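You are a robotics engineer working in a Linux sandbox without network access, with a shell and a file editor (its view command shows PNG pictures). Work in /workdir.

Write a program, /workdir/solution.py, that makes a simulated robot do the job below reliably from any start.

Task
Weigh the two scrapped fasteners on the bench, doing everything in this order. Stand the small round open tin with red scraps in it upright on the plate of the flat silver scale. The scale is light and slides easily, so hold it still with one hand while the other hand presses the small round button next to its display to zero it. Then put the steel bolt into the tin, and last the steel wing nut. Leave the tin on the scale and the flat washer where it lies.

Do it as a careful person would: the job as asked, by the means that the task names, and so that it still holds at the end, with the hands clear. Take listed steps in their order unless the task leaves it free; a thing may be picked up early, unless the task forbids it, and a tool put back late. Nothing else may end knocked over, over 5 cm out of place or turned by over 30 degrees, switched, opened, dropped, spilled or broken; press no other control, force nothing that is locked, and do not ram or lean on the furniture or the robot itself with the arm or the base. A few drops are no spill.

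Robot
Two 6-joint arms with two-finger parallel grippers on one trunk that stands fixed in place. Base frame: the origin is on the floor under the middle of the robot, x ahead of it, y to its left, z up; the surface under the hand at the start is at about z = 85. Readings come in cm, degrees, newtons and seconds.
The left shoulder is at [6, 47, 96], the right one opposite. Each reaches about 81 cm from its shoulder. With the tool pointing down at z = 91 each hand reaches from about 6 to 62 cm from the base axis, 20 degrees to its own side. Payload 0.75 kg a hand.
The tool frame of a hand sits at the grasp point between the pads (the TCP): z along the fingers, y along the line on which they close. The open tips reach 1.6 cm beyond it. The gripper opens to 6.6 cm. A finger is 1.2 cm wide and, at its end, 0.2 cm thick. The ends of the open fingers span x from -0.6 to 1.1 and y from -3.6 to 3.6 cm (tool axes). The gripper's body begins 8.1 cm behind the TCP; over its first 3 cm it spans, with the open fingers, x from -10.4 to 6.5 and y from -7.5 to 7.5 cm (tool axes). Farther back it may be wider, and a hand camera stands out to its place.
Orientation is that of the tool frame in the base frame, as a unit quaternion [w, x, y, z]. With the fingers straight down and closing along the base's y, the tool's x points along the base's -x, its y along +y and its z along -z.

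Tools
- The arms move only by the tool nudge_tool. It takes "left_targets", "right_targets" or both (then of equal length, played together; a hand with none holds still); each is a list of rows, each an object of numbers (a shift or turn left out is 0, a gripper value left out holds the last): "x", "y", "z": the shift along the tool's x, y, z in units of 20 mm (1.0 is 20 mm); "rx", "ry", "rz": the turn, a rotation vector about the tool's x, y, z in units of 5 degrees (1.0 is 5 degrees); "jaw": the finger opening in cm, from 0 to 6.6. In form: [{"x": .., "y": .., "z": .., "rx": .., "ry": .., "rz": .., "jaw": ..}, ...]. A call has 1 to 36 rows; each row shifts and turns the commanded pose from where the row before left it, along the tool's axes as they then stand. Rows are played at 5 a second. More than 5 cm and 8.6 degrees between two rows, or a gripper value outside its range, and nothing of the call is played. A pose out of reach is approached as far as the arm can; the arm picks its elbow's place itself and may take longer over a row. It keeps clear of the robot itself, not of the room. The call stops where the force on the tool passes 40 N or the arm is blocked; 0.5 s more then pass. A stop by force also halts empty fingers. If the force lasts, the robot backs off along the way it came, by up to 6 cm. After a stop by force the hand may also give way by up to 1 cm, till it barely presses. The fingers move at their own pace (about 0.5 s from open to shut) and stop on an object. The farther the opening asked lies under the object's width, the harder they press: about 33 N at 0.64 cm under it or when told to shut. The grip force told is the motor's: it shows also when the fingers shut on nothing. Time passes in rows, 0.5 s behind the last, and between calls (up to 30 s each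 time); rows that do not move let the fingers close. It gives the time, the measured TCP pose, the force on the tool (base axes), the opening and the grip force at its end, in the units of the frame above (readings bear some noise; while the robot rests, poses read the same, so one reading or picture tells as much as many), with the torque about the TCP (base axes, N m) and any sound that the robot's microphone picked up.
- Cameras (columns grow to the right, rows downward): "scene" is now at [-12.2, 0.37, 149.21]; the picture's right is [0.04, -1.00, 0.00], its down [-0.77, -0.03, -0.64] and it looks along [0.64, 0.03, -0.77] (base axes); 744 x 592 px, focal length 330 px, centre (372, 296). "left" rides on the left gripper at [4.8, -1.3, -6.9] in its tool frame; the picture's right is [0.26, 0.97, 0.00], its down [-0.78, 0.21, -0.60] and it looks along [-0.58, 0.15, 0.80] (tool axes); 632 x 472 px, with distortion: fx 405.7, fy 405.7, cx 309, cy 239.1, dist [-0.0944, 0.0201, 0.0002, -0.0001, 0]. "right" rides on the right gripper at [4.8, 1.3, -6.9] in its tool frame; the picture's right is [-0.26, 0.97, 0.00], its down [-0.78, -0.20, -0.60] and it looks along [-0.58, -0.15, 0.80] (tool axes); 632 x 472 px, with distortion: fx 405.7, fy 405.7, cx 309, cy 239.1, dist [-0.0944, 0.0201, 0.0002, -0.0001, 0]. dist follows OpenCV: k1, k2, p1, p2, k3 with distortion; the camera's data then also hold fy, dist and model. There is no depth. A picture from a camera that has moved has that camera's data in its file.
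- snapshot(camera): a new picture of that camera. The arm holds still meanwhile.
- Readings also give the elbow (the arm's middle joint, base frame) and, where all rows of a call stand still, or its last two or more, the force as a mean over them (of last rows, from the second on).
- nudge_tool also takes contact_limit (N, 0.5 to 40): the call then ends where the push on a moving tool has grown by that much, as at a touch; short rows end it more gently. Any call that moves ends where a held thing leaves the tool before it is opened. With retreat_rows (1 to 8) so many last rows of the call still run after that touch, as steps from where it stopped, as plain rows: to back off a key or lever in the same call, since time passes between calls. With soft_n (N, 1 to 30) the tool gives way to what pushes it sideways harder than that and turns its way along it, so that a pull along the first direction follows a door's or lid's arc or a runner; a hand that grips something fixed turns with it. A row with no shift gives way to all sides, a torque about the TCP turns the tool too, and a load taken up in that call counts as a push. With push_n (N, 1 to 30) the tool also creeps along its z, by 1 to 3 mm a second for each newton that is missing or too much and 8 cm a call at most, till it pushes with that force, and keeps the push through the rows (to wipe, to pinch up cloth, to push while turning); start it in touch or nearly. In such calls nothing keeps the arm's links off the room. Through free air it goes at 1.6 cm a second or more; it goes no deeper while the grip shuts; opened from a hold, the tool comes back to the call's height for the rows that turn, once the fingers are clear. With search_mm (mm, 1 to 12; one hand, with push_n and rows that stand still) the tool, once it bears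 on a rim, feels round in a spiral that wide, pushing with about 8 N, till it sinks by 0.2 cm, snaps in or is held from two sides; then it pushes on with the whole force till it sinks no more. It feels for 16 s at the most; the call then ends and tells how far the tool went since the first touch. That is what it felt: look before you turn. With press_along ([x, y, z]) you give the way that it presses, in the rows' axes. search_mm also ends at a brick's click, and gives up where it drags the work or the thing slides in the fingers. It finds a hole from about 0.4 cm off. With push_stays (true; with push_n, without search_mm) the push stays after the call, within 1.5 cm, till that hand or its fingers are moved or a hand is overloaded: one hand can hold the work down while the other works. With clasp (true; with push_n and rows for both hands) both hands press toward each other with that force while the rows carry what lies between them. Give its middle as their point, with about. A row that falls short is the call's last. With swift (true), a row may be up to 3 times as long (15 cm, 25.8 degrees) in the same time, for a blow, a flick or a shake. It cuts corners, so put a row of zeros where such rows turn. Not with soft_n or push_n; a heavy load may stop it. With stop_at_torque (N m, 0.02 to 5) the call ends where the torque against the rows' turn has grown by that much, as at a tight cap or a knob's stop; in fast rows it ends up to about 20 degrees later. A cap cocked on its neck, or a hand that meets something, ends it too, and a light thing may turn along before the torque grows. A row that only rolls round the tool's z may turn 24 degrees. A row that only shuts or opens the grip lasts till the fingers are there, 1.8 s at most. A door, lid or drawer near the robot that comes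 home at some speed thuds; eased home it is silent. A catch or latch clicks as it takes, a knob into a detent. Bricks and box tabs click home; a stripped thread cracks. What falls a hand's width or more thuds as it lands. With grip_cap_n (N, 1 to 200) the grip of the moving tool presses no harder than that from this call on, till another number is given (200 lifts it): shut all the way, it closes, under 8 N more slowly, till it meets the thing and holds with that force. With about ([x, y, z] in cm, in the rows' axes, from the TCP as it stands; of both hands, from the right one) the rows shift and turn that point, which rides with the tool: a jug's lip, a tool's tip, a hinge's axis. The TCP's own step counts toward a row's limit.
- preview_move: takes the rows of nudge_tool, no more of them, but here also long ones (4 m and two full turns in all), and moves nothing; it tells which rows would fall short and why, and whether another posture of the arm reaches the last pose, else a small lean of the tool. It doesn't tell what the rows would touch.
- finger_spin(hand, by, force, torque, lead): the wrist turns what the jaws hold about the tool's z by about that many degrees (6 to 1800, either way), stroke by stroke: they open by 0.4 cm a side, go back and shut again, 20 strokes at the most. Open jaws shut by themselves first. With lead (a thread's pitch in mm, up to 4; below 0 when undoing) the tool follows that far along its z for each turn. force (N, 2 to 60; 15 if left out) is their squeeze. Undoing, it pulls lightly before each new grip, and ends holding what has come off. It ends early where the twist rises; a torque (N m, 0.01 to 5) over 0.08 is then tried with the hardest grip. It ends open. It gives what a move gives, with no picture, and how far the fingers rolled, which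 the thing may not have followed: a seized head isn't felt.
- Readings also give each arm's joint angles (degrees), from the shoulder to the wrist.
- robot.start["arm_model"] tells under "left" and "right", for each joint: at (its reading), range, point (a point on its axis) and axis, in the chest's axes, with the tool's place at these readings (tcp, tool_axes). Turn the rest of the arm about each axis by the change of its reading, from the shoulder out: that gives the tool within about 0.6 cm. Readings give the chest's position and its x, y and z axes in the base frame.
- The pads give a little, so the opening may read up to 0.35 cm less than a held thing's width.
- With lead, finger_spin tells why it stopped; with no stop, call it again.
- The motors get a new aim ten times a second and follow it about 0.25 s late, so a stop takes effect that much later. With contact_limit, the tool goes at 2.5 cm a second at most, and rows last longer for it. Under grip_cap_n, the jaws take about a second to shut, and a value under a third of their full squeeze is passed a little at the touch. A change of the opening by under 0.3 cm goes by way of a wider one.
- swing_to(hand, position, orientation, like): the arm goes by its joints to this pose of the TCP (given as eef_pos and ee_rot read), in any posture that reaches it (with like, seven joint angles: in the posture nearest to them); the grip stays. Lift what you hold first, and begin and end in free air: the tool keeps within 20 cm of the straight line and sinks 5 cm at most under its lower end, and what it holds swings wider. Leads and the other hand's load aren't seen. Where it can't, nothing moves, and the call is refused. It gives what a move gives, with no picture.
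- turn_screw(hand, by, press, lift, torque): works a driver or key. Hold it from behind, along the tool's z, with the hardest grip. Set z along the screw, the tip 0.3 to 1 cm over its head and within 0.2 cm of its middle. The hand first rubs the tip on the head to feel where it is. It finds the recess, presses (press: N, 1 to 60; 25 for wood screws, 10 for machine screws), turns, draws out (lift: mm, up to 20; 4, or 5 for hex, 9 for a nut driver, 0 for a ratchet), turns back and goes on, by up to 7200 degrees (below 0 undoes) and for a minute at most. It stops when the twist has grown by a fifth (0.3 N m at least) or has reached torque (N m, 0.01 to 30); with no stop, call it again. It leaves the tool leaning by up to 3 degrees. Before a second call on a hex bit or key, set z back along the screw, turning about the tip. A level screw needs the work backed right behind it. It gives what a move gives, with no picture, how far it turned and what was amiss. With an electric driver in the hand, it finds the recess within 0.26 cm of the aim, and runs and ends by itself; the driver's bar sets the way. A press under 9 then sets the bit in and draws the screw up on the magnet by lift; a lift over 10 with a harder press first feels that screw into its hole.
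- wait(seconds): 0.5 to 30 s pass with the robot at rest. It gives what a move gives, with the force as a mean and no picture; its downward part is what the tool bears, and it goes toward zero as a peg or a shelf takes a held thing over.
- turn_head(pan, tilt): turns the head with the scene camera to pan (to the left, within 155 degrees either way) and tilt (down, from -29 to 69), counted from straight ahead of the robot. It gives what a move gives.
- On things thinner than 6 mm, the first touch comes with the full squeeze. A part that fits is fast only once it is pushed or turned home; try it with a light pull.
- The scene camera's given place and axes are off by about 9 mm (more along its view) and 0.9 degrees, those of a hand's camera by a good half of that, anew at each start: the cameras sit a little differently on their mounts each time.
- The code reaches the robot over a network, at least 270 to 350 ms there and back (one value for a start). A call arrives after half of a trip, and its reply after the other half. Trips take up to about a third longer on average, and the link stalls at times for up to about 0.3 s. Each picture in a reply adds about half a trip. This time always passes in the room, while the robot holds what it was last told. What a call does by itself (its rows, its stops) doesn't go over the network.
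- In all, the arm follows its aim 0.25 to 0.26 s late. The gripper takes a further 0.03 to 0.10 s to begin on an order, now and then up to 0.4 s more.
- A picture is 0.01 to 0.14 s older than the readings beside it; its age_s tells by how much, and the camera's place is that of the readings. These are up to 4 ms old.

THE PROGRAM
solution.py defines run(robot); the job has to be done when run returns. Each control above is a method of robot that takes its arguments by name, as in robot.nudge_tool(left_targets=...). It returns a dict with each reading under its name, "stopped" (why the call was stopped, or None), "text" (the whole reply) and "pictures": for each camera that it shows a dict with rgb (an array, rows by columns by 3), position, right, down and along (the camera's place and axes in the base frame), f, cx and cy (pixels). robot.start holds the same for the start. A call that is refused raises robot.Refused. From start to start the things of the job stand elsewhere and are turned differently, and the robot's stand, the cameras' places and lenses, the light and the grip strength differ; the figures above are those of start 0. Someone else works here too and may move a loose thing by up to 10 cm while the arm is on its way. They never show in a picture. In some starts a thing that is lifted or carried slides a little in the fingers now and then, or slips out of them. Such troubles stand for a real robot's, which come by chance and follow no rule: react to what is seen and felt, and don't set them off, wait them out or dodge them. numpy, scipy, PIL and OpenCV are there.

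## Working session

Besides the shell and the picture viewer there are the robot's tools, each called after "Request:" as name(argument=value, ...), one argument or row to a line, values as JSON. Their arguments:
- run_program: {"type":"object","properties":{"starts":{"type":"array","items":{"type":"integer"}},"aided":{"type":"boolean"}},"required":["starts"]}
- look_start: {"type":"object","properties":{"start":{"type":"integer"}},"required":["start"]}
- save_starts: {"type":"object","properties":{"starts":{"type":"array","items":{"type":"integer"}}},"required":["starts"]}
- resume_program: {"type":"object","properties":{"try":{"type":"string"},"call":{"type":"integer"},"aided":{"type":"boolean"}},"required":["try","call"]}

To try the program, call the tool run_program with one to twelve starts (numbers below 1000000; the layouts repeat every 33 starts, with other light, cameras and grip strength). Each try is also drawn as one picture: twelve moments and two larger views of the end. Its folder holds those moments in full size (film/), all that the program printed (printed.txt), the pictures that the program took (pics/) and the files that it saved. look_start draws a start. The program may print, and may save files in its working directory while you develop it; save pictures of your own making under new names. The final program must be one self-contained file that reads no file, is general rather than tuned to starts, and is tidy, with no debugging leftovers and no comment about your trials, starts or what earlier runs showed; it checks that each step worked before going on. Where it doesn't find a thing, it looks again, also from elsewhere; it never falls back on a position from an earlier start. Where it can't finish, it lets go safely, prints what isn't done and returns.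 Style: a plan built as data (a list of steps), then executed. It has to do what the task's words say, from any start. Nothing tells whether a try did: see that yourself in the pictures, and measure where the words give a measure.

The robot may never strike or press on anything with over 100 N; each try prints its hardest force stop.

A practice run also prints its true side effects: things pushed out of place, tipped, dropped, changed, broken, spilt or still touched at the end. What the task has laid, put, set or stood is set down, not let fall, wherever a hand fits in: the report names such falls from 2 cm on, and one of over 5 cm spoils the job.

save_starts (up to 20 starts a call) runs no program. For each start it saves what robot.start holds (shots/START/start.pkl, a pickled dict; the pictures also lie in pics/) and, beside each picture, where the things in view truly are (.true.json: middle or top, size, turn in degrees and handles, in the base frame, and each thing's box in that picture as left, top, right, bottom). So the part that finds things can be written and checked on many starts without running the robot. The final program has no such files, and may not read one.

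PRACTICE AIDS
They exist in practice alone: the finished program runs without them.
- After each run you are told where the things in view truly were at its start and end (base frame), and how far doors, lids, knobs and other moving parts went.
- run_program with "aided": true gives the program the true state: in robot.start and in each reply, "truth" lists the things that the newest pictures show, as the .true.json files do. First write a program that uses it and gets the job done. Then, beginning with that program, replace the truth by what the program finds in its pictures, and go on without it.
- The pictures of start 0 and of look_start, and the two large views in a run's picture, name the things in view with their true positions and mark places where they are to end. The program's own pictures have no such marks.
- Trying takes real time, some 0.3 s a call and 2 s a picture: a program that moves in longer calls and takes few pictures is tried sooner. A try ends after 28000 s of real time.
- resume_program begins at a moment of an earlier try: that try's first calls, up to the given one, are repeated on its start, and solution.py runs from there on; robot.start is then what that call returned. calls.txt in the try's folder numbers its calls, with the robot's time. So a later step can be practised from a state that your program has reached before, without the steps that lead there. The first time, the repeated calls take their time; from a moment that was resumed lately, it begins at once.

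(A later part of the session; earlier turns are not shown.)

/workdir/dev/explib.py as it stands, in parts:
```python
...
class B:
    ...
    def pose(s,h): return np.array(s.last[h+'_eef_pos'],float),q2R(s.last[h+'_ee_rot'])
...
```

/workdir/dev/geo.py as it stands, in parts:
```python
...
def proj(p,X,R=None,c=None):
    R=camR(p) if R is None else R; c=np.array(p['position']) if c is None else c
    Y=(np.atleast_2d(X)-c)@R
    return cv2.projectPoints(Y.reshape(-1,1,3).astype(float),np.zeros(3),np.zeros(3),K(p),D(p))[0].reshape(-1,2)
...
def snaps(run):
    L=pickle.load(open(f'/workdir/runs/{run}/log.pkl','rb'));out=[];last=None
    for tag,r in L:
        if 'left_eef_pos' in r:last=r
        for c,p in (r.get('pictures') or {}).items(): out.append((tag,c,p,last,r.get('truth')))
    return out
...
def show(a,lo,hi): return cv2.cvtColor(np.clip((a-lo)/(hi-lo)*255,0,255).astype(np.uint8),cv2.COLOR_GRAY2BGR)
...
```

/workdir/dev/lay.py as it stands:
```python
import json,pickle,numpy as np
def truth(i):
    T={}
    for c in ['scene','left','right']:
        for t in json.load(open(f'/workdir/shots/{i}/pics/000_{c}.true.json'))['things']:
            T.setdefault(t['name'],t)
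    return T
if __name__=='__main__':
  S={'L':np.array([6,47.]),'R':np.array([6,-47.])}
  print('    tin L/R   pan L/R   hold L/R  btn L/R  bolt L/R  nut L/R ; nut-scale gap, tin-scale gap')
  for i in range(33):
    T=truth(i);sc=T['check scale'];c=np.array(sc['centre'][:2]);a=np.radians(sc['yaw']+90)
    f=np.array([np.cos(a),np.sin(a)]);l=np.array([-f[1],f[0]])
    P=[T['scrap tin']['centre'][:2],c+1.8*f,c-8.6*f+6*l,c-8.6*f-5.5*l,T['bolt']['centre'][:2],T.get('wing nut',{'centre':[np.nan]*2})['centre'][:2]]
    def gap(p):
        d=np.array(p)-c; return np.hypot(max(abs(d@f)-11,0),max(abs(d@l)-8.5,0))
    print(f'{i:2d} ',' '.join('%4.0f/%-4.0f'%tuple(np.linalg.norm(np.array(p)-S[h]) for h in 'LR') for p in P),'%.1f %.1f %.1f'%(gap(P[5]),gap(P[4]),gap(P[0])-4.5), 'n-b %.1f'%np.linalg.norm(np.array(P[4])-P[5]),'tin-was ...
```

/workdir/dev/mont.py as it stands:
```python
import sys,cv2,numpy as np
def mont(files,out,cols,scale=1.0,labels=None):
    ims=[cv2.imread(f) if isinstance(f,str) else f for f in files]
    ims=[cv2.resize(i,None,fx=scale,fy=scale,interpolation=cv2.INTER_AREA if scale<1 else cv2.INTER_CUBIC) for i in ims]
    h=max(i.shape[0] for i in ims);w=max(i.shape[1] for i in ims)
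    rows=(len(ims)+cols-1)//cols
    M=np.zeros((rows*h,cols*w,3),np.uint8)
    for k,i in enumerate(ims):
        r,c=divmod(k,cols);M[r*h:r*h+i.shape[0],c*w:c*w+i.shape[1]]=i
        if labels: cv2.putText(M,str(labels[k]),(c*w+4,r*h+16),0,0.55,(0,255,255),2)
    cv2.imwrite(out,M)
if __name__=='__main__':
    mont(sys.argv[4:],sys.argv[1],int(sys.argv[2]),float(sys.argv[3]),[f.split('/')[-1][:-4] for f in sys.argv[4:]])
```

```bash
cd /workdir; cat runs/005_start8/printed.txt | sed 's/None \[\]//; s/ cmd//; s/  */ /g' | cut -c1-330 | head -56
```

```text
park t=3.5 left [ 25. 50. 110.] err [ 0.06 0.07 -0.27] rot [-1.1 0.5 0. ] F [9.8, 1.9, 7.1] gap 6.59 0.2 
park t=7.1 right [ 25. -50. 110.] err [ 0.22 -0.03 -0.18] rot [0.8 0.3 0.2] F [8.6, -1.4, 5.7] gap 6.59 0.0 
tin t=12.9 left [ 25.23 33.59 101. ] err [-0.13 0.14 0.49] rot [-1.1 -0.4 0.6] F [-0.5, -0.5, 6.6] gap 6.59 0.1 
tin t=14.6 left [25.23 33.59 96. ] err [-0.02 -0.05 0.64] rot [-1. -0.5 0.1] F [1.4, 0.7, 6.7] gap 3.99 0.0 
tin t=16.3 left [25.23 33.59 90.5 ] err [ 0.09 -0.12 0.68] rot [-1. -0.5 0.1] F [1.3, -0.4, 6.3] gap 3.99 0.1 
shut t=17.9 left [25.23 33.59 90.5 ] err [ 0.07 -0.13 0.53] rot [-0.9 -0.5 0. ] F [-1.0, 1.6, 10.7] gap 0.23 23.5 
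 truth scrap tin [28.7, 31.1, 88.5] 0 161.0 [85.0, 92.0] None
lift t=20.8 left [25.23 33.59 96. ] err [-0.35 0.07 -0.66] rot [ 0.2 1.3 -0.1] F [1.4, -2.5, -9.8] gap 0.21 22.7 
 truth scrap tin [28.1, 31.4, 92.5] 5 160.0 [88.5, 96.5] None
carry t=25.3 left [31.39 6.39 95.5 ] err [-0. 0.3 0.24] rot [-0.4 -0.1 0.4] F [-10.7, 16.2, -5.4] gap 0.21 23.3 
 truth scrap tin [33.6, 3.4, 93.1] 4 137.0 [89.3, 97.0] None
lower t=27.5 left [31.39 6.39 93.5 ] err [ 0.12 -0.01 0.75] rot [-0.9 -0.4 0.3] F [2.9, -1.2, 5.5] gap 0.21 22.6 
 truth scrap tin [33.7, 3.1, 91.6] 3 137.0 [87.8, 95.4] None
push t=29.8 left [31.39 6.39 93.5 ] err [ 0.1 -0.04 0.03] rot [-0.8 -0.4 0.1] F [1.9, -2.7, 5.4] gap 0.21 22.9 
 truth scrap tin [33.7, 3.1, 90.9] 3 137.0 [87.1, 94.7] None
 truth check scale [32.2, 1.8, 85.9] 0 -58.0 [85.0, 86.8] None
open t=31.6 left [31.39 6.39 93.53] err [ 0.1 -0.05 -0.07] rot [-0.8 -0.5 0.1] F [-0.1, -0.6, 4.0] gap 3.02 0.0 
 truth scrap tin [33.6, 3.2, 90.3] 0 137.0 [86.8, 93.8] None
up t=33.4 left [ 31.39 6.39 102. ] err [-0.02 -0.05 -2.2 ] rot [1.4 0.9 0.1] F [-0.8, 1.6, -7.2] gap 3.02 0.0 
 truth scrap tin [33.6, 3.2, 90.3] 0 137.0 [86.8, 93.8] None
over t=39.8 left [ 21.61 2.9 100.3 ] err [ 0.09 -0.13 -1.51] rot [ 0.9 -0. -0.1] F [5.9, -15.6, 1.4] gap 3.02 0.0 
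over t=41.6 left [21.61 2.9 91.3 ] err [ 0.04 -0.08 0.19] rot [-0.8 -0.4 -0. ] F [0.9, -1.2, 6.0] gap 0.0 17.4 
over t=45.7 right [ 28.28 -11.78 98.6 ] err [-0.11 -0.46 0.17] rot [-0.1 -0.1 -0.3] F [-8.8, -11.0, -2.5] gap 6.59 0.1 
near t=47.1 left [21.61 2.9 88.8 ] err [ 0.08 -0.08 0.15] rot [-0.9 -0.4 0.1] F [1.8, -2.1, 6.4] gap 0.0 17.2 
push t=48.9 left [21.61 2.9 88.8 ] err [ 0.16 -0.35 -0.78] rot [-1.5 -0.7 -0.1] F [0.7, -2.8, 13.4] gap 0.0 16.8 
over t=50.3 right [28.28 -7.78 91.6 ] err [ 0.04 -0.33 0.42] rot [ 0. -0.1 0. ] F [-5.3, -8.6, 1.4] gap 0.0 16.3 
holder t=50.3 left [21.61 2.9 88.02] err [ 0.15 -0.35 0. ] rot [-1.5 -0.7 -0.1] F [-0.2, 2.2, 9.4] gap 0.0 17.6 
near t=51.8 right [28.28 -7.78 89.1 ] err [0.28 0.1 0.86] rot [ 0.5 -0.5 -0.2] F [3.5, 2.4, 5.9] gap 0.0 16.7 
push t=54.0 right [28.28 -7.78 89.1 ] err [ 0.24 0.16 -0.68] rot [ 0.6 -0.5 -0.3] F [2.8, 1.4, 6.3] gap 0.0 16.4 
holder t=54.0 left [21.61 2.9 88.02] err [ 0.15 -0.35 0. ] rot [-1.5 -0.7 -0.1] F [0.1, 1.2, 10.8] gap 0.0 17.5 
 truth check scale [32.2, 1.8, 85.9] 0 -58.0 [85.0, 86.8] None
 truth check scale tare button [27.8, -7.4, 86.9] None None None -0.0
up t=56.2 right [28.28 -7.78 92.6 ] err [-0.13 -0.28 -2.25] rot [-1.3 1.2 -0. ] F [-0.5, -1.1, -9.2] gap 0.0 16.1 
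holder t=56.2 left [21.61 2.9 88.02] err [ 0.15 -0.35 0. ] rot [-1.5 -0.7 -0.1] F [0.0, 2.1, 10.2] gap 0.0 17.3 
up t=58.5 left [ 21.61 2.9 100.3 ] err [-0.14 0.25 -2.71] rot [ 1.7 0.3 -0. ] F [-0.5, -0.5, -8.3] gap 0.0 16.9 
park t=63.4 left [ 25. 50. 110.] err [-0.47 0.18 -1.56] rot [-1.1 0.1 0.2] F [-7.2, -1.6, -9.2] gap 6.55 0.1 
up t=64.8 right [ 28.28 -7.78 100.6 ] err [-0. -0.07 -2.16] rot [-1.3 1.2 -0.1] F [-0.2, 0.5, -9.8] gap 0.0 16.7 
bolt t=67.2 right [ 29.9 -30.9 100. ] err [ 0.21 0.31 -1.06] rot [0.6 0.5 0. ] F [11.8, 8.7, 0.5] gap 6.59 0.0 
bolt t=68.6 right [ 29.9 -30.9 91. ] err [ 0.19 0.09 -0.08] rot [ 1. -0.3 -0.2] F [2.2, 0.0, 7.1] gap 6.59 0.0 
bolt t=70.2 right [ 29.9 -30.9 87.3] err [ 0.23 0.18 -0.16] rot [ 0.9 -0.3 -0.2] F [3.3, -0.2, 6.4] gap 3.99 0.0 
push t=72.5 right [ 29.9 -30.9 87.3] err [ 0.2 0.15 -0.59] rot [ 0.9 -0.3 -0.2] F [2.6, 0.8, 7.3] gap 3.99 0.0 
shut t=74.1 right [ 29.9 -30.9 86.71] err [ 0.19 0.11 -0.07] rot [ 0.8 -0.3 -0.1] F [-0.1, -1.6, 7.0] gap 0.84 23.7 
lift t=77.2 right [ 29.9 -30.9 99. ] err [-0.2 -0.1 -1.33] rot [-0.2 1.4 0.1] F [1.0, 1.2, -10.2] gap 0.84 22.9 
 truth bolt [29.4, -30.9, 97.0] 6 25.0 [95.9, 98.0] None
carry t=82.5 right [33.6 3.3 98. ] err [ 0.01 -0.24 -0.41] rot [-0.1 0.1 -0.6] F [-13.9, -26.6, -8.8] gap 0.84 22.3 
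in t=85.0 right [33.6 3.3 92. ] err [ 0.08 -0.01 -0.02] rot [ 0.3 -0.1 -0.4] F [3.1, 5.5, 5.4] gap 0.84 23.2 
 truth bolt [33.7, 3.1, 91.2] 10 56.0 [89.9, 92.6] None
 truth scrap tin [33.6, 3.3, 90.3] 0 137.0 [86.8, 93.8] None
push t=87.7 right [33.6 3.3 92. ] err [ 0.1 0.04 -0.61] rot [ 0.3 -0.2 -0.4] F [2.7, 4.9, 6.6] gap 0.84 22.9 
 truth bolt [33.7, 3.1, 90.6] 10 56.0 [89.2, 91.9] None
 truth scrap tin [33.6, 3.3, 90.3] 0 137.0 [86.8, 93.8] None
open t=89.8 right [33.6 3.3 91.39] err [ 0.12 0.03 -0.14] rot [ 0.2 -0.3 -0.2] F [0.4, -0.1, 4.4] gap 1.95 0.0 
out t=92.2 right [33.6 3.3 99. ] err [ 0.08 -0.05 -0.42] rot [ 0. -0.1 -0.3] F [-14.6, -28.9, -10.2] gap 1.95 0.0 
 truth bolt [35.2, 2.6, 88.5] 170 60.0 [87.2, 89.9] None
 truth scrap tin [33.7, 3.2, 90.3] 0 137.0 [86.8, 93.8] None
view t=94.9 right [ 23.6 -4.7 102. ] err [ 0.33 0.2 -1.64] rot [-1.6 0.5 -0.2] F [8.4, 18.6, 4.3] gap 6.59 0.1 
```

```bash
cd /workdir; ls runs dev; python3 - <<'E'
import sys;sys.path.insert(0,'/workdir/dev')
from geo import *
from mont import mont
S=[s for s in snaps('005_start8') if s[1]!='scene' and s[0]!='start']
print([(i,s[0][5:],s[1][0]) for i,s in enumerate(S)])
I=(0,2,4,6,8,10,12,13,14,18,21,23)
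mont([cv2.cvtColor(S[i][2]['rgb'],cv2.COLOR_RGB2BGR) for i in I],'/workdir/dev/a.png',4,0.75,I)
E
```

```text
dev:
a.png
b.png
errs.pkl
explib.py
fing.py
geo.py
joff.py
lay.py
mont.py
scl.py

runs:
003_start3
004_start8
005_start8
[(0, 'tin', 'l'), (1, 'tin', 'l'), (2, 'tin', 'l'), (3, 'tin', 'l'), (4, 'tin', 'l'), (5, 'tin', 'l'), (6, 'tin', 'l'), (7, 'scale', 'l'), (8, 'scale', 'l'), (9, 'scale', 'r'), (10, 'scale', 'r'), (11, 'scale', 'r'), (12, 'scale', 'r'), (13, 'scale', 'r'), (14, 'scale', 'r'), (15, 'bolt', 'r'), (16, 'bolt', 'r'), (17, 'bolt', 'r'), (18, 'bolt', 'r'), (19, 'bolt', 'r'), (20, 'bolt', 'r'), (21, 'bolt', 'r'), (22, 'bolt', 'r'), (23, 'bolt', 'r'), (24, 'bolt', 'r'), (25, 'bolt', 'r'), (26, 'wing nut', 'r'), (27, 'wing nut', 'r'), (28, 'wing nut', 'r'), (29, 'wing nut', 'r'), (30, 'wing nut', 'r'), (31, 'wing nut', 'r'), (32, 'wing nut', 'r'), (33, 'wing nut', 'r'), (34, 'wing nut', 'r'), (35, 'wing nut', 'r'), (36, 'wing nut', 'r')]
```

View /workdir/dev/a.png

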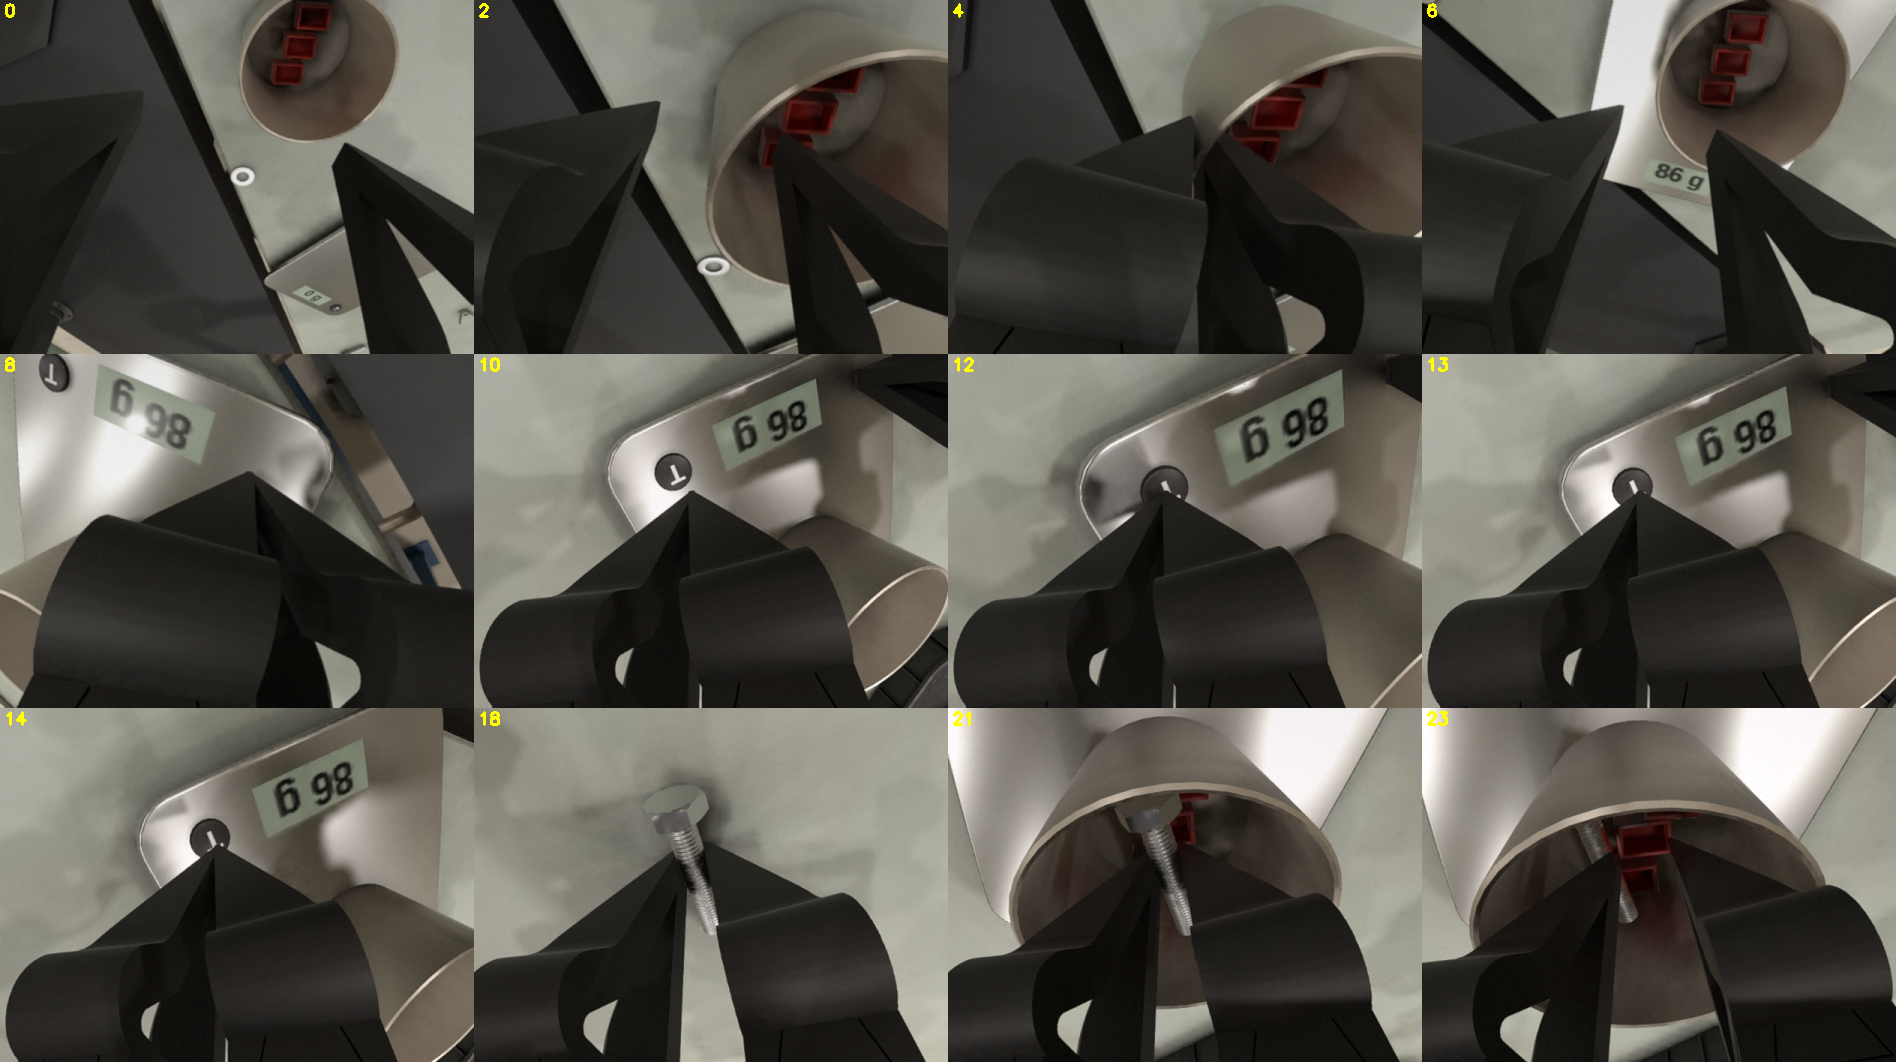

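```bash
cd /workdir; python3 - <<'E'
import sys;sys.path.insert(0,'/workdir/dev')
from geo import *
from mont import mont
A=[s for s in snaps('005_start8') if s[0]!='start']
S=[s for s in A if s[1]!='scene'];C=[s for s in A if s[1]=='scene']
def ch(rgb):
    f=np.log(cv2.GaussianBlur(rgb.astype(np.float32),(0,0),1)+10);return f[...,0]-f[...,1],(f[...,0]+f[...,2])/2-f[...,1]
ims=[S[0][2]['rgb'],S[20][2]['rgb'],S[25][2]['rgb'],S[26][2]['rgb'],cv2.resize(C[-1][2]['rgb'][215:373,200:411],(632,472),interpolation=cv2.INTER_CUBIC)]
out=[cv2.cvtColor(i,cv2.COLOR_RGB2BGR) for i in ims]+[show(ch(i)[0],-.06,.2) for i in ims]+[show(ch(i)[1],-.08,.08) for i in ims]
mont(out,'dev/a.png',5,0.62)
E
```

```text
(no output)
```

View /workdir/dev/a.png

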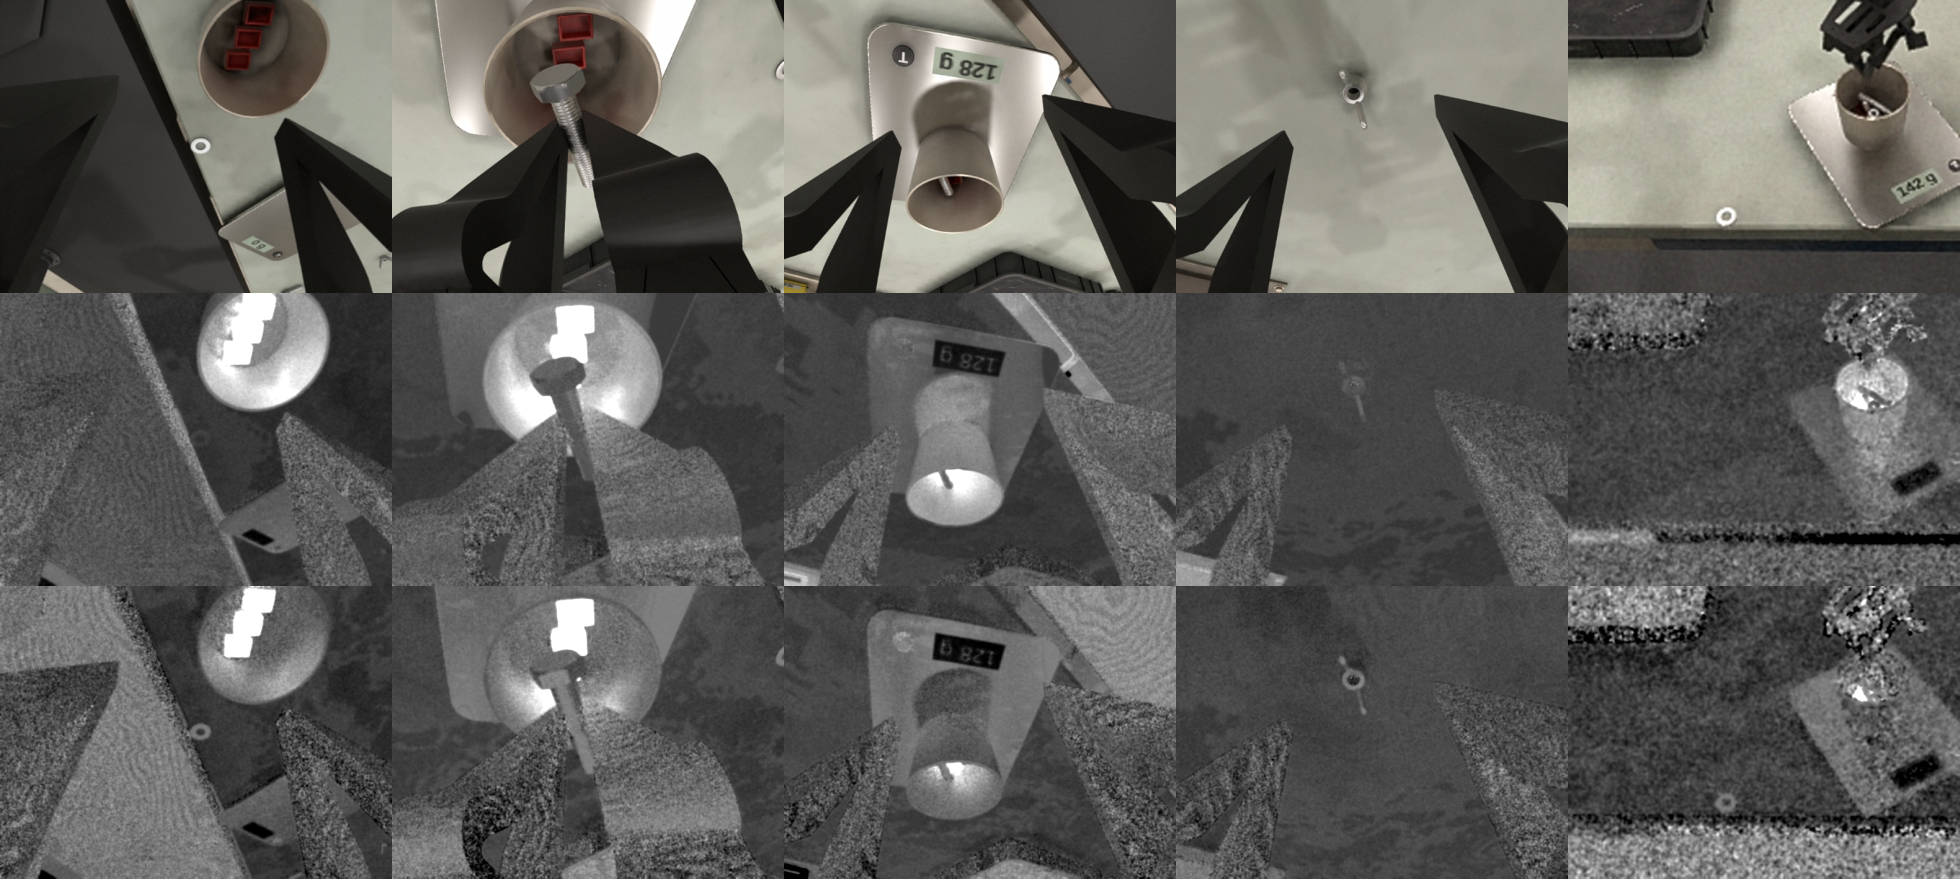

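```bash
mkdir -p /workdir/src; cd /workdir; cat > src/a_head.py <<'E'
"""Weigh a bolt and a wing nut in a tin on a bench scale, with two arms.

The scene camera finds the things roughly and the hand cameras place them
exactly. Each hand camera is calibrated on its own fingertips, and each arm on
the level top of the scale. Lengths are in cm and angles in degrees.
"""
import itertools
from collections import namedtuple

import cv2
import numpy as np
from scipy.ndimage import map_coordinates
from scipy.optimize import least_squares
from scipy.spatial.transform import Rotation

# The bench and the things. A place is (x, y, z, yaw); the scale's own x runs from its
# display to its far end, and its origin is the middle of its top.
BENCH = 85.0
PLATE = BENCH + 1.8
WORK_AREA = ((14.0, 74.0), (-62.0, 68.0))
SCALE_HALF = np.array([11.0, 8.5])
PAN = (1.8, 0.0, 0.0)
DISPLAY = (-8.6, 0.0, 0.0)
BUTTON = (-8.6, -5.5, 0.3)
HOLD_SPOT = (-8.4, 5.8, 0.0)
TIN_RADIUS = 4.4
TIN_HEIGHT = 7.0

# The arms, and the hand in its tool frame.
UPPER_ARM, FOREARM, WRIST = 30.58, 30.0, 19.97
TIP = np.array([0.2, 0.0, 1.6])
WIDE_OPEN = 6.6
DOWN = np.diag([-1.0, 1.0, -1.0])
UP = np.array([0.0, 0.0, 1.0])


class StepFailed(Exception):
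    """An attempt did not work out; the step may be tried again."""


def turn(vector):
    """The rotation matrix of a rotation vector."""
    return Rotation.from_rotvec(vector, degrees=True).as_matrix()


def rotation_vector(matrix):
    return Rotation.from_matrix(matrix).as_rotvec(degrees=True)


def heading(angle):
    """The level unit vector at this angle from the x axis."""
    return np.array([np.cos(np.radians(angle)), np.sin(np.radians(angle)), 0.0])


def bearing(vector):
    return np.degrees(np.arctan2(vector[1], vector[0]))


def wrap(angle, period=360.0):
    return (angle + period / 2) % period - period / 2


def apart(a, b):
    """The level distance between two points."""
    return float(np.hypot(a[0] - b[0], a[1] - b[1]))


def on_thing(place, local):
    """Points given in a thing's own frame, in the base frame."""
    return place[:3] + np.asarray(local) @ turn(place[3] * UP).T


def scale_gap(scale, points):
    """The level distance of points from the scale's edge, negative on the scale."""
    local = ((np.asarray(points)[..., :3] - scale[:3]) @ turn(scale[3] * UP))[..., :2]
    beyond = np.abs(local) - SCALE_HALF
    return np.linalg.norm(np.maximum(beyond, 0), axis=-1) + np.minimum(beyond.max(-1), 0)


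E
cat > src/b_vision.py <<'E'
# ---------------------------------------------------------------- pictures

def camera_axes(picture):
    axes = np.array([picture["right"], picture["down"], picture["along"]], float).T
    return Rotation.from_matrix(axes).as_matrix()


def blur(image, sigma):
    return cv2.GaussianBlur(image.astype(np.float32), (0, 0), sigma)


def disc(radius):
    size = 2 * max(1, int(round(radius))) + 1
    return cv2.getStructuringElement(cv2.MORPH_ELLIPSE, (size, size))


def morph(mask, operation, radius):
    return cv2.morphologyEx(mask.astype(np.uint8), operation, disc(radius)) > 0


def read_off(image, pixels, outside=np.nan):
    return map_coordinates(image, [pixels[..., 1], pixels[..., 0]], order=1, cval=outside)


def level_grid(middle, half, step):
    """Points on a level plane, indexed by x and then y."""
    xs, ys = (m + step * np.arange(-int(h / step), int(h / step) + 1) for m, h in zip(middle, half))
    return np.stack(np.meshgrid(xs, ys, [middle[2]], indexing="ij"), -1)[:, :, 0]


class View:
    """A picture with its camera's pose.

    Its channels are log brightness and two log colour ratios, which shadows hardly
    change: tint is high on steel and low on the greenish bench and display, and red
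    is high inside the tin.
    """

    def __init__(self, picture):
        self.axes, self.eye = camera_axes(picture), np.array(picture["position"], float)
        self.focal = np.array([picture["f"], picture.get("fy", picture["f"])])
        self.centre = np.array([picture["cx"], picture["cy"]])
        self.k1, self.k2 = picture.get("dist", (0.0, 0.0))[:2]
        self.grey = picture["rgb"].astype(np.float32).mean(2)
        red, green, blue = np.moveaxis(np.log(blur(picture["rgb"], 1.0) + 10), 2, 0)
        self.channels = {"light": np.log(blur(self.grey, 0.6) + 10),
                         "tint": (red + blue) / 2 - green, "red": red - green}
        self.hidden = np.zeros(self.grey.shape, np.float32)

    def project(self, points, axes=None, eye=None):
        local = (points - (self.eye if eye is None else eye)) @ (self.axes if axes is None else axes)
        flat = local[..., :2] / np.maximum(local[..., 2:], 0.5)
        r2 = (flat ** 2).sum(-1, keepdims=True)
        return flat * (1 + self.k1 * r2 + self.k2 * r2 ** 2) * self.focal + self.centre

    def sample(self, channel, points):
        """A channel's values at points in the room; NaN where they can't be seen."""
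        pixels = self.project(points)
        values = read_off(self.channels[channel], pixels)
        return np.where(read_off(self.hidden, pixels, 1.0) > 0, np.nan, values)

    def pixel_size(self, point):
        return np.linalg.norm(point[:3] - self.eye) / self.focal[0]


# A stretch of a thing's outline: the channel falls by about `contrast` going outward.
Edge = namedtuple("Edge", "points normals channel contrast")
Sighting = namedtuple("Sighting", "place tilt spread support")


def round_edge(middle, radius, count, channel, contrast):
    normals = np.array([heading(a) for a in np.arange(count) * 360 / count])
    return Edge(middle + radius * normals, normals, channel, contrast)


def box_edge(middle, half, corner, spacing, channel, contrast):
    points, normals = [], []
    for axis, sign in itertools.product((0, 1), (-1, 1)):
        normal, along, run = sign * np.eye(3)[axis], np.eye(3)[1 - axis], half[1 - axis] - corner
        for offset in np.linspace(-run, run, int(2 * run / spacing) + 2):
            points.append(middle + half[axis] * normal + offset * along)
            normals.append(normal)
    return Edge(np.array(points), np.array(normals), channel, contrast)


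SCALE_OUTLINE = [box_edge(-0.12 * UP, SCALE_HALF, 2.1, 0.9, "tint", 0.025),
                 box_edge(DISPLAY, (1.21, 3.0), 0.3, 0.45, "tint", -0.04),
                 round_edge(BUTTON - 0.1 * UP, 0.9, 14, "light", -0.35)]
TIN_OUTLINE = [round_edge(np.zeros(3), TIN_RADIUS, 60, "red", 0.05)]


def search(view, outline, middle, half, yaws):
    """The level place within `half` of `middle` where most of the outline shows."""
    step, across = 0.35, 0.65
    pad = int((max(np.linalg.norm(e.points, axis=1).max() for e in outline) + across) / step) + 2
    grid = level_grid(middle, np.add(half, pad * step), step)
    rows, columns = np.array(grid.shape[:2]) - 2 * pad
    maps = [(view.sample(e.channel, grid) / e.contrast).astype(np.float32) for e in outline]
    best = (-np.inf, None)
    for yaw in yaws:
        votes = np.zeros((rows, columns), np.float32)
        for edge, image in zip(outline, maps):
            inner, outer = (np.rint((edge.points + d * edge.normals) @ turn(yaw * UP).T / step).astype(int) + pad
                            for d in (-across, across))
            for (i, j, _), (k, m, _) in zip(inner, outer):
                fall = image[i:i + rows, j:j + columns] - image[k:k + rows, m:m + columns]
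                votes += np.clip(cv2.patchNaNs(fall, 0), -1, 1)
        i, j = np.unravel_index(blur(votes, 1.0).argmax(), votes.shape)
        if votes[i, j] > best[0]:
            best = (votes[i, j], np.r_[grid[i + pad, j + pad], yaw])
    return best[1]


def trace(view, edge, axes, origin, reach):
    """Near an edge's expected place, the sight lines to where it shows (NaN where it doesn't)."""
    step = view.pixel_size(origin) / 2
    offsets = step * np.arange(-int(reach / step) - 4, int(reach / step) + 5)
    sideways = np.cross(UP, edge.normals)
    line = edge.points[:, None] + offsets[:, None] * edge.normals[:, None]
    profile = np.mean([view.sample(edge.channel, origin + (line + d * sideways[:, None]) @ axes.T)
                       for d in (-0.15, 0.0, 0.15)], 0) / edge.contrast
    fall = np.nan_to_num(profile[:, :-8] - profile[:, 8:], nan=-1)
    rays = origin + line[np.arange(len(line)), fall.argmax(1) + 4] @ axes.T - view.eye
    rays[fall.max(1) < 0.35] = np.nan
    return rays


def fit(view, outline, guess, height_doubt, tilt_doubt):
    """Lay an outline exactly on the picture, starting from a level place."""
    points, normals = (np.concatenate([getattr(e, name) for e in outline]) for name in ("points", "normals"))
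    pixel = view.pixel_size(guess)

    def axes_of(state):
        return turn([state[4], state[5], 0]) @ turn(state[3] * UP)

    def misses(state, rays, seen):
        eye, rays = (view.eye - state[:3]) @ axes_of(state), rays[seen] @ axes_of(state)
        hits = eye + rays * ((points[seen, 2] - eye[2]) / rays[:, 2])[:, None]
        return ((hits - points[seen]) * normals[seen]).sum(1) / pixel

    state = start = np.r_[guess, 0.0, 0.0]
    doubt = np.array([3.0, 3.0, height_doubt, 20.0, tilt_doubt, tilt_doubt])
    for reach in (1.2, 0.8, 0.5, 0.3):
        reach = max(reach, 3 * pixel)
        rays = np.concatenate([trace(view, e, axes_of(state), state[:3], reach) for e in outline])
        seen = np.isfinite(rays[:, 0])
        for _ in range(3):
            weights = 1 / np.sqrt(1 + (misses(state, rays, seen) * pixel / (reach / 3)) ** 2) / 2
            result = least_squares(lambda s: np.r_[misses(s, rays, seen) * weights, (s - start) / doubt], state)
            state = result.x
    support = (np.abs(misses(state, rays, seen)) < max(1.5, 0.12 / pixel)).sum() / len(points)
    return Sighting(state[:4], state[4:], np.linalg.inv(result.jac.T @ result.jac), support)


E
cat > dev/t_scene.py <<'E'
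import sys,time;sys.path.insert(0,'/workdir/dev')
exec(open('/workdir/src/a_head.py').read()+open('/workdir/src/b_vision.py').read())
import pickle
from lay import truth
np.set_printoptions(linewidth=200,precision=1,suppress=True)
for i in range(33):
    s=pickle.load(open(f'shots/{i}/start.pkl','rb'));T=truth(i);v=View(s['pictures']['scene']);t0=time.time()
    lvl=np.percentile(v.grey,80)
    v.hidden=morph(morph(v.grey<.36*lvl,cv2.MORPH_OPEN,5),cv2.MORPH_DILATE,2).astype(np.float32)
    g=search(v,SCALE_OUTLINE,[44,3,PLATE],(24,50),range(-90,91,6));f=fit(v,SCALE_OUTLINE,g,1.,.5)
    g2=search(v,TIN_OUTLINE,[40,3,92],(26,62),[0]);f2=fit(v,TIN_OUTLINE,g2,.3,.5)
    sc=T['check scale']
    print(i,int(lvl),'scale',f.place-np.r_[sc['centre'][:2],PLATE,sc['yaw']+90],'%.2f'%f.support,'tin',f2.place[:3]-np.r_[T['scrap tin']['centre'][:2],92],'%.2f'%f2.support,'%.1fs'%(time.time()-t0))
E
python3 dev/t_scene.py
```

```text
0 142 scale [-0.1  0.2 -0.3 -0.1] 0.78 tin [-0.6 -0.6 -0. ] 0.73 0.2s
1 147 scale [1.5 1.6 0.8 0.6] 0.70 tin [ 2.3  2.  -0. ] 0.87 0.2s
2 145 scale [-1.   1.2  0.2  0.3] 0.88 tin [-0.8  1.1 -0.1] 0.73 0.2s
3 135 scale [-0.4  0.3  1.2 -0.3] 0.80 tin [ 1.1  0.9 -0.1] 0.95 0.2s
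4 146 scale [ 0.2  0.6 -1.2 -0.4] 0.95 tin [-0.2 -0.1 -0. ] 0.85 0.2s
5 191 scale [-0.6 -0.3  0.9  0.5] 0.96 tin [-0.2  0.1 -0.1] 0.80 0.2s
6 136 scale [ 0.  -0.6  0.7  0.5] 0.74 tin [-0.2 -1.  -0.1] 0.65 0.2s
7 170 scale [ 1.2  0.2  1.8 -0. ] 0.84 tin [ 2.9  0.9 -0. ] 0.65 0.2s
8 157 scale [ 0.8 -0.8 -0.4 -0.7] 0.98 tin [ 0.5 -1.4 -0. ] 0.63 0.2s
9 134 scale [ 0.9  1.3 -0.2  0.6] 0.79 tin [-0.2  0.6 -0. ] 0.60 0.2s
10 160 scale [ 0.5 -0.1  0.6  0.9] 0.93 tin [ 0.4 -0.2 -0.2] 0.82 0.2s
11 166 scale [-1.1 -0.3  0.2  0.4] 0.97 tin [-1.7 -0.6 -0.1] 0.72 0.2s
12 153 scale [-1.1  0.7  0.9  0.1] 0.91 tin [-0.4  1.2 -0.1] 0.75 0.2s
13 141 scale [-1.   0.3 -0.5  0.7] 0.82 tin [-2.2 -0.5 -0.1] 0.72 0.2s
14 178 scale [-1.1 -0.7  0.7 -1.3] 0.77 tin [-0.8 -1.   0. ] 0.67 0.2s
15 147 scale [-1.4 -0.9 -0.6  0.5] 0.69 tin [-0.8 -1.  -0.1] 0.58 0.2s
16 180 scale [-2.2  0.3  1.5 -0. ] 0.80 tin [-0.7  1.8 -0.1] 0.87 0.2s
17 172 scale [-2.4 -0.  -0.4 -0.4] 0.70 tin [-2.  -0.8 -0.2] 0.62 0.2s
18 155 scale [ 0.   1.1  0.1 -0.4] 0.91 tin [ 0.7  1.2 -0. ] 0.78 0.2s
19 153 scale [-1.5 -0.7 -1.1 -0.5] 0.82 tin [-1.6 -1.2 -0.2] 0.62 0.2s
20 176 scale [ 0.5 -1.  -0.7 -0.9] 0.88 tin [-0.1 -2.4 -0.1] 0.57 0.2s
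21 141 scale [-0.2  1.6 -0.5  0.8] 0.91 tin [-1.3  1.2  0. ] 0.73 0.2s
22 180 scale [-0.3  0.  -0.1  1.1] 0.99 tin [-0.3 -0.  -0.1] 0.70 0.2s
23 175 scale [-0.  -1.3  0.1  1.2] 0.97 tin [-0.3 -1.3 -0.1] 0.63 0.2s
24 157 scale [0.1 2.3 0.2 1.2] 0.95 tin [-0.4  2.  -0.1] 0.78 0.2s
25 174 scale [ 0.2 -1.5  0.5 -0.8] 0.78 tin [ 0.9 -1.1 -0. ] 0.73 0.2s
26 141 scale [ 2.  -0.5 -0.5 -0.1] 0.84 tin [ 1.1 -0.9 -0. ] 0.75 0.2s
27 153 scale [-0.3 -0.7 -0.5  0.1] 0.77 tin [-1.1 -1.8 -0. ] 0.72 0.2s
28 142 scale [0.  0.5 0.4 0.2] 0.85 tin [-0.1 -0.  -0.1] 0.72 0.2s
29 155 scale [ 0.8  0.4  0.7 -0.4] 0.89 tin [ 0.8  0.4 -0. ] 0.75 0.2s
30 163 scale [-0.8 -0.3  1.5  0.3] 0.95 tin [0.7 1.1 0. ] 0.73 0.2s
31 163 scale [0.9 1.5 0.5 0.9] 0.87 tin [ 0.9  1.2 -0. ] 0.72 0.2s
32 152 scale [-0.   0.7  0.6 -1.1] 0.89 tin [ 1.   0.9 -0.1] 0.83 0.2s
```

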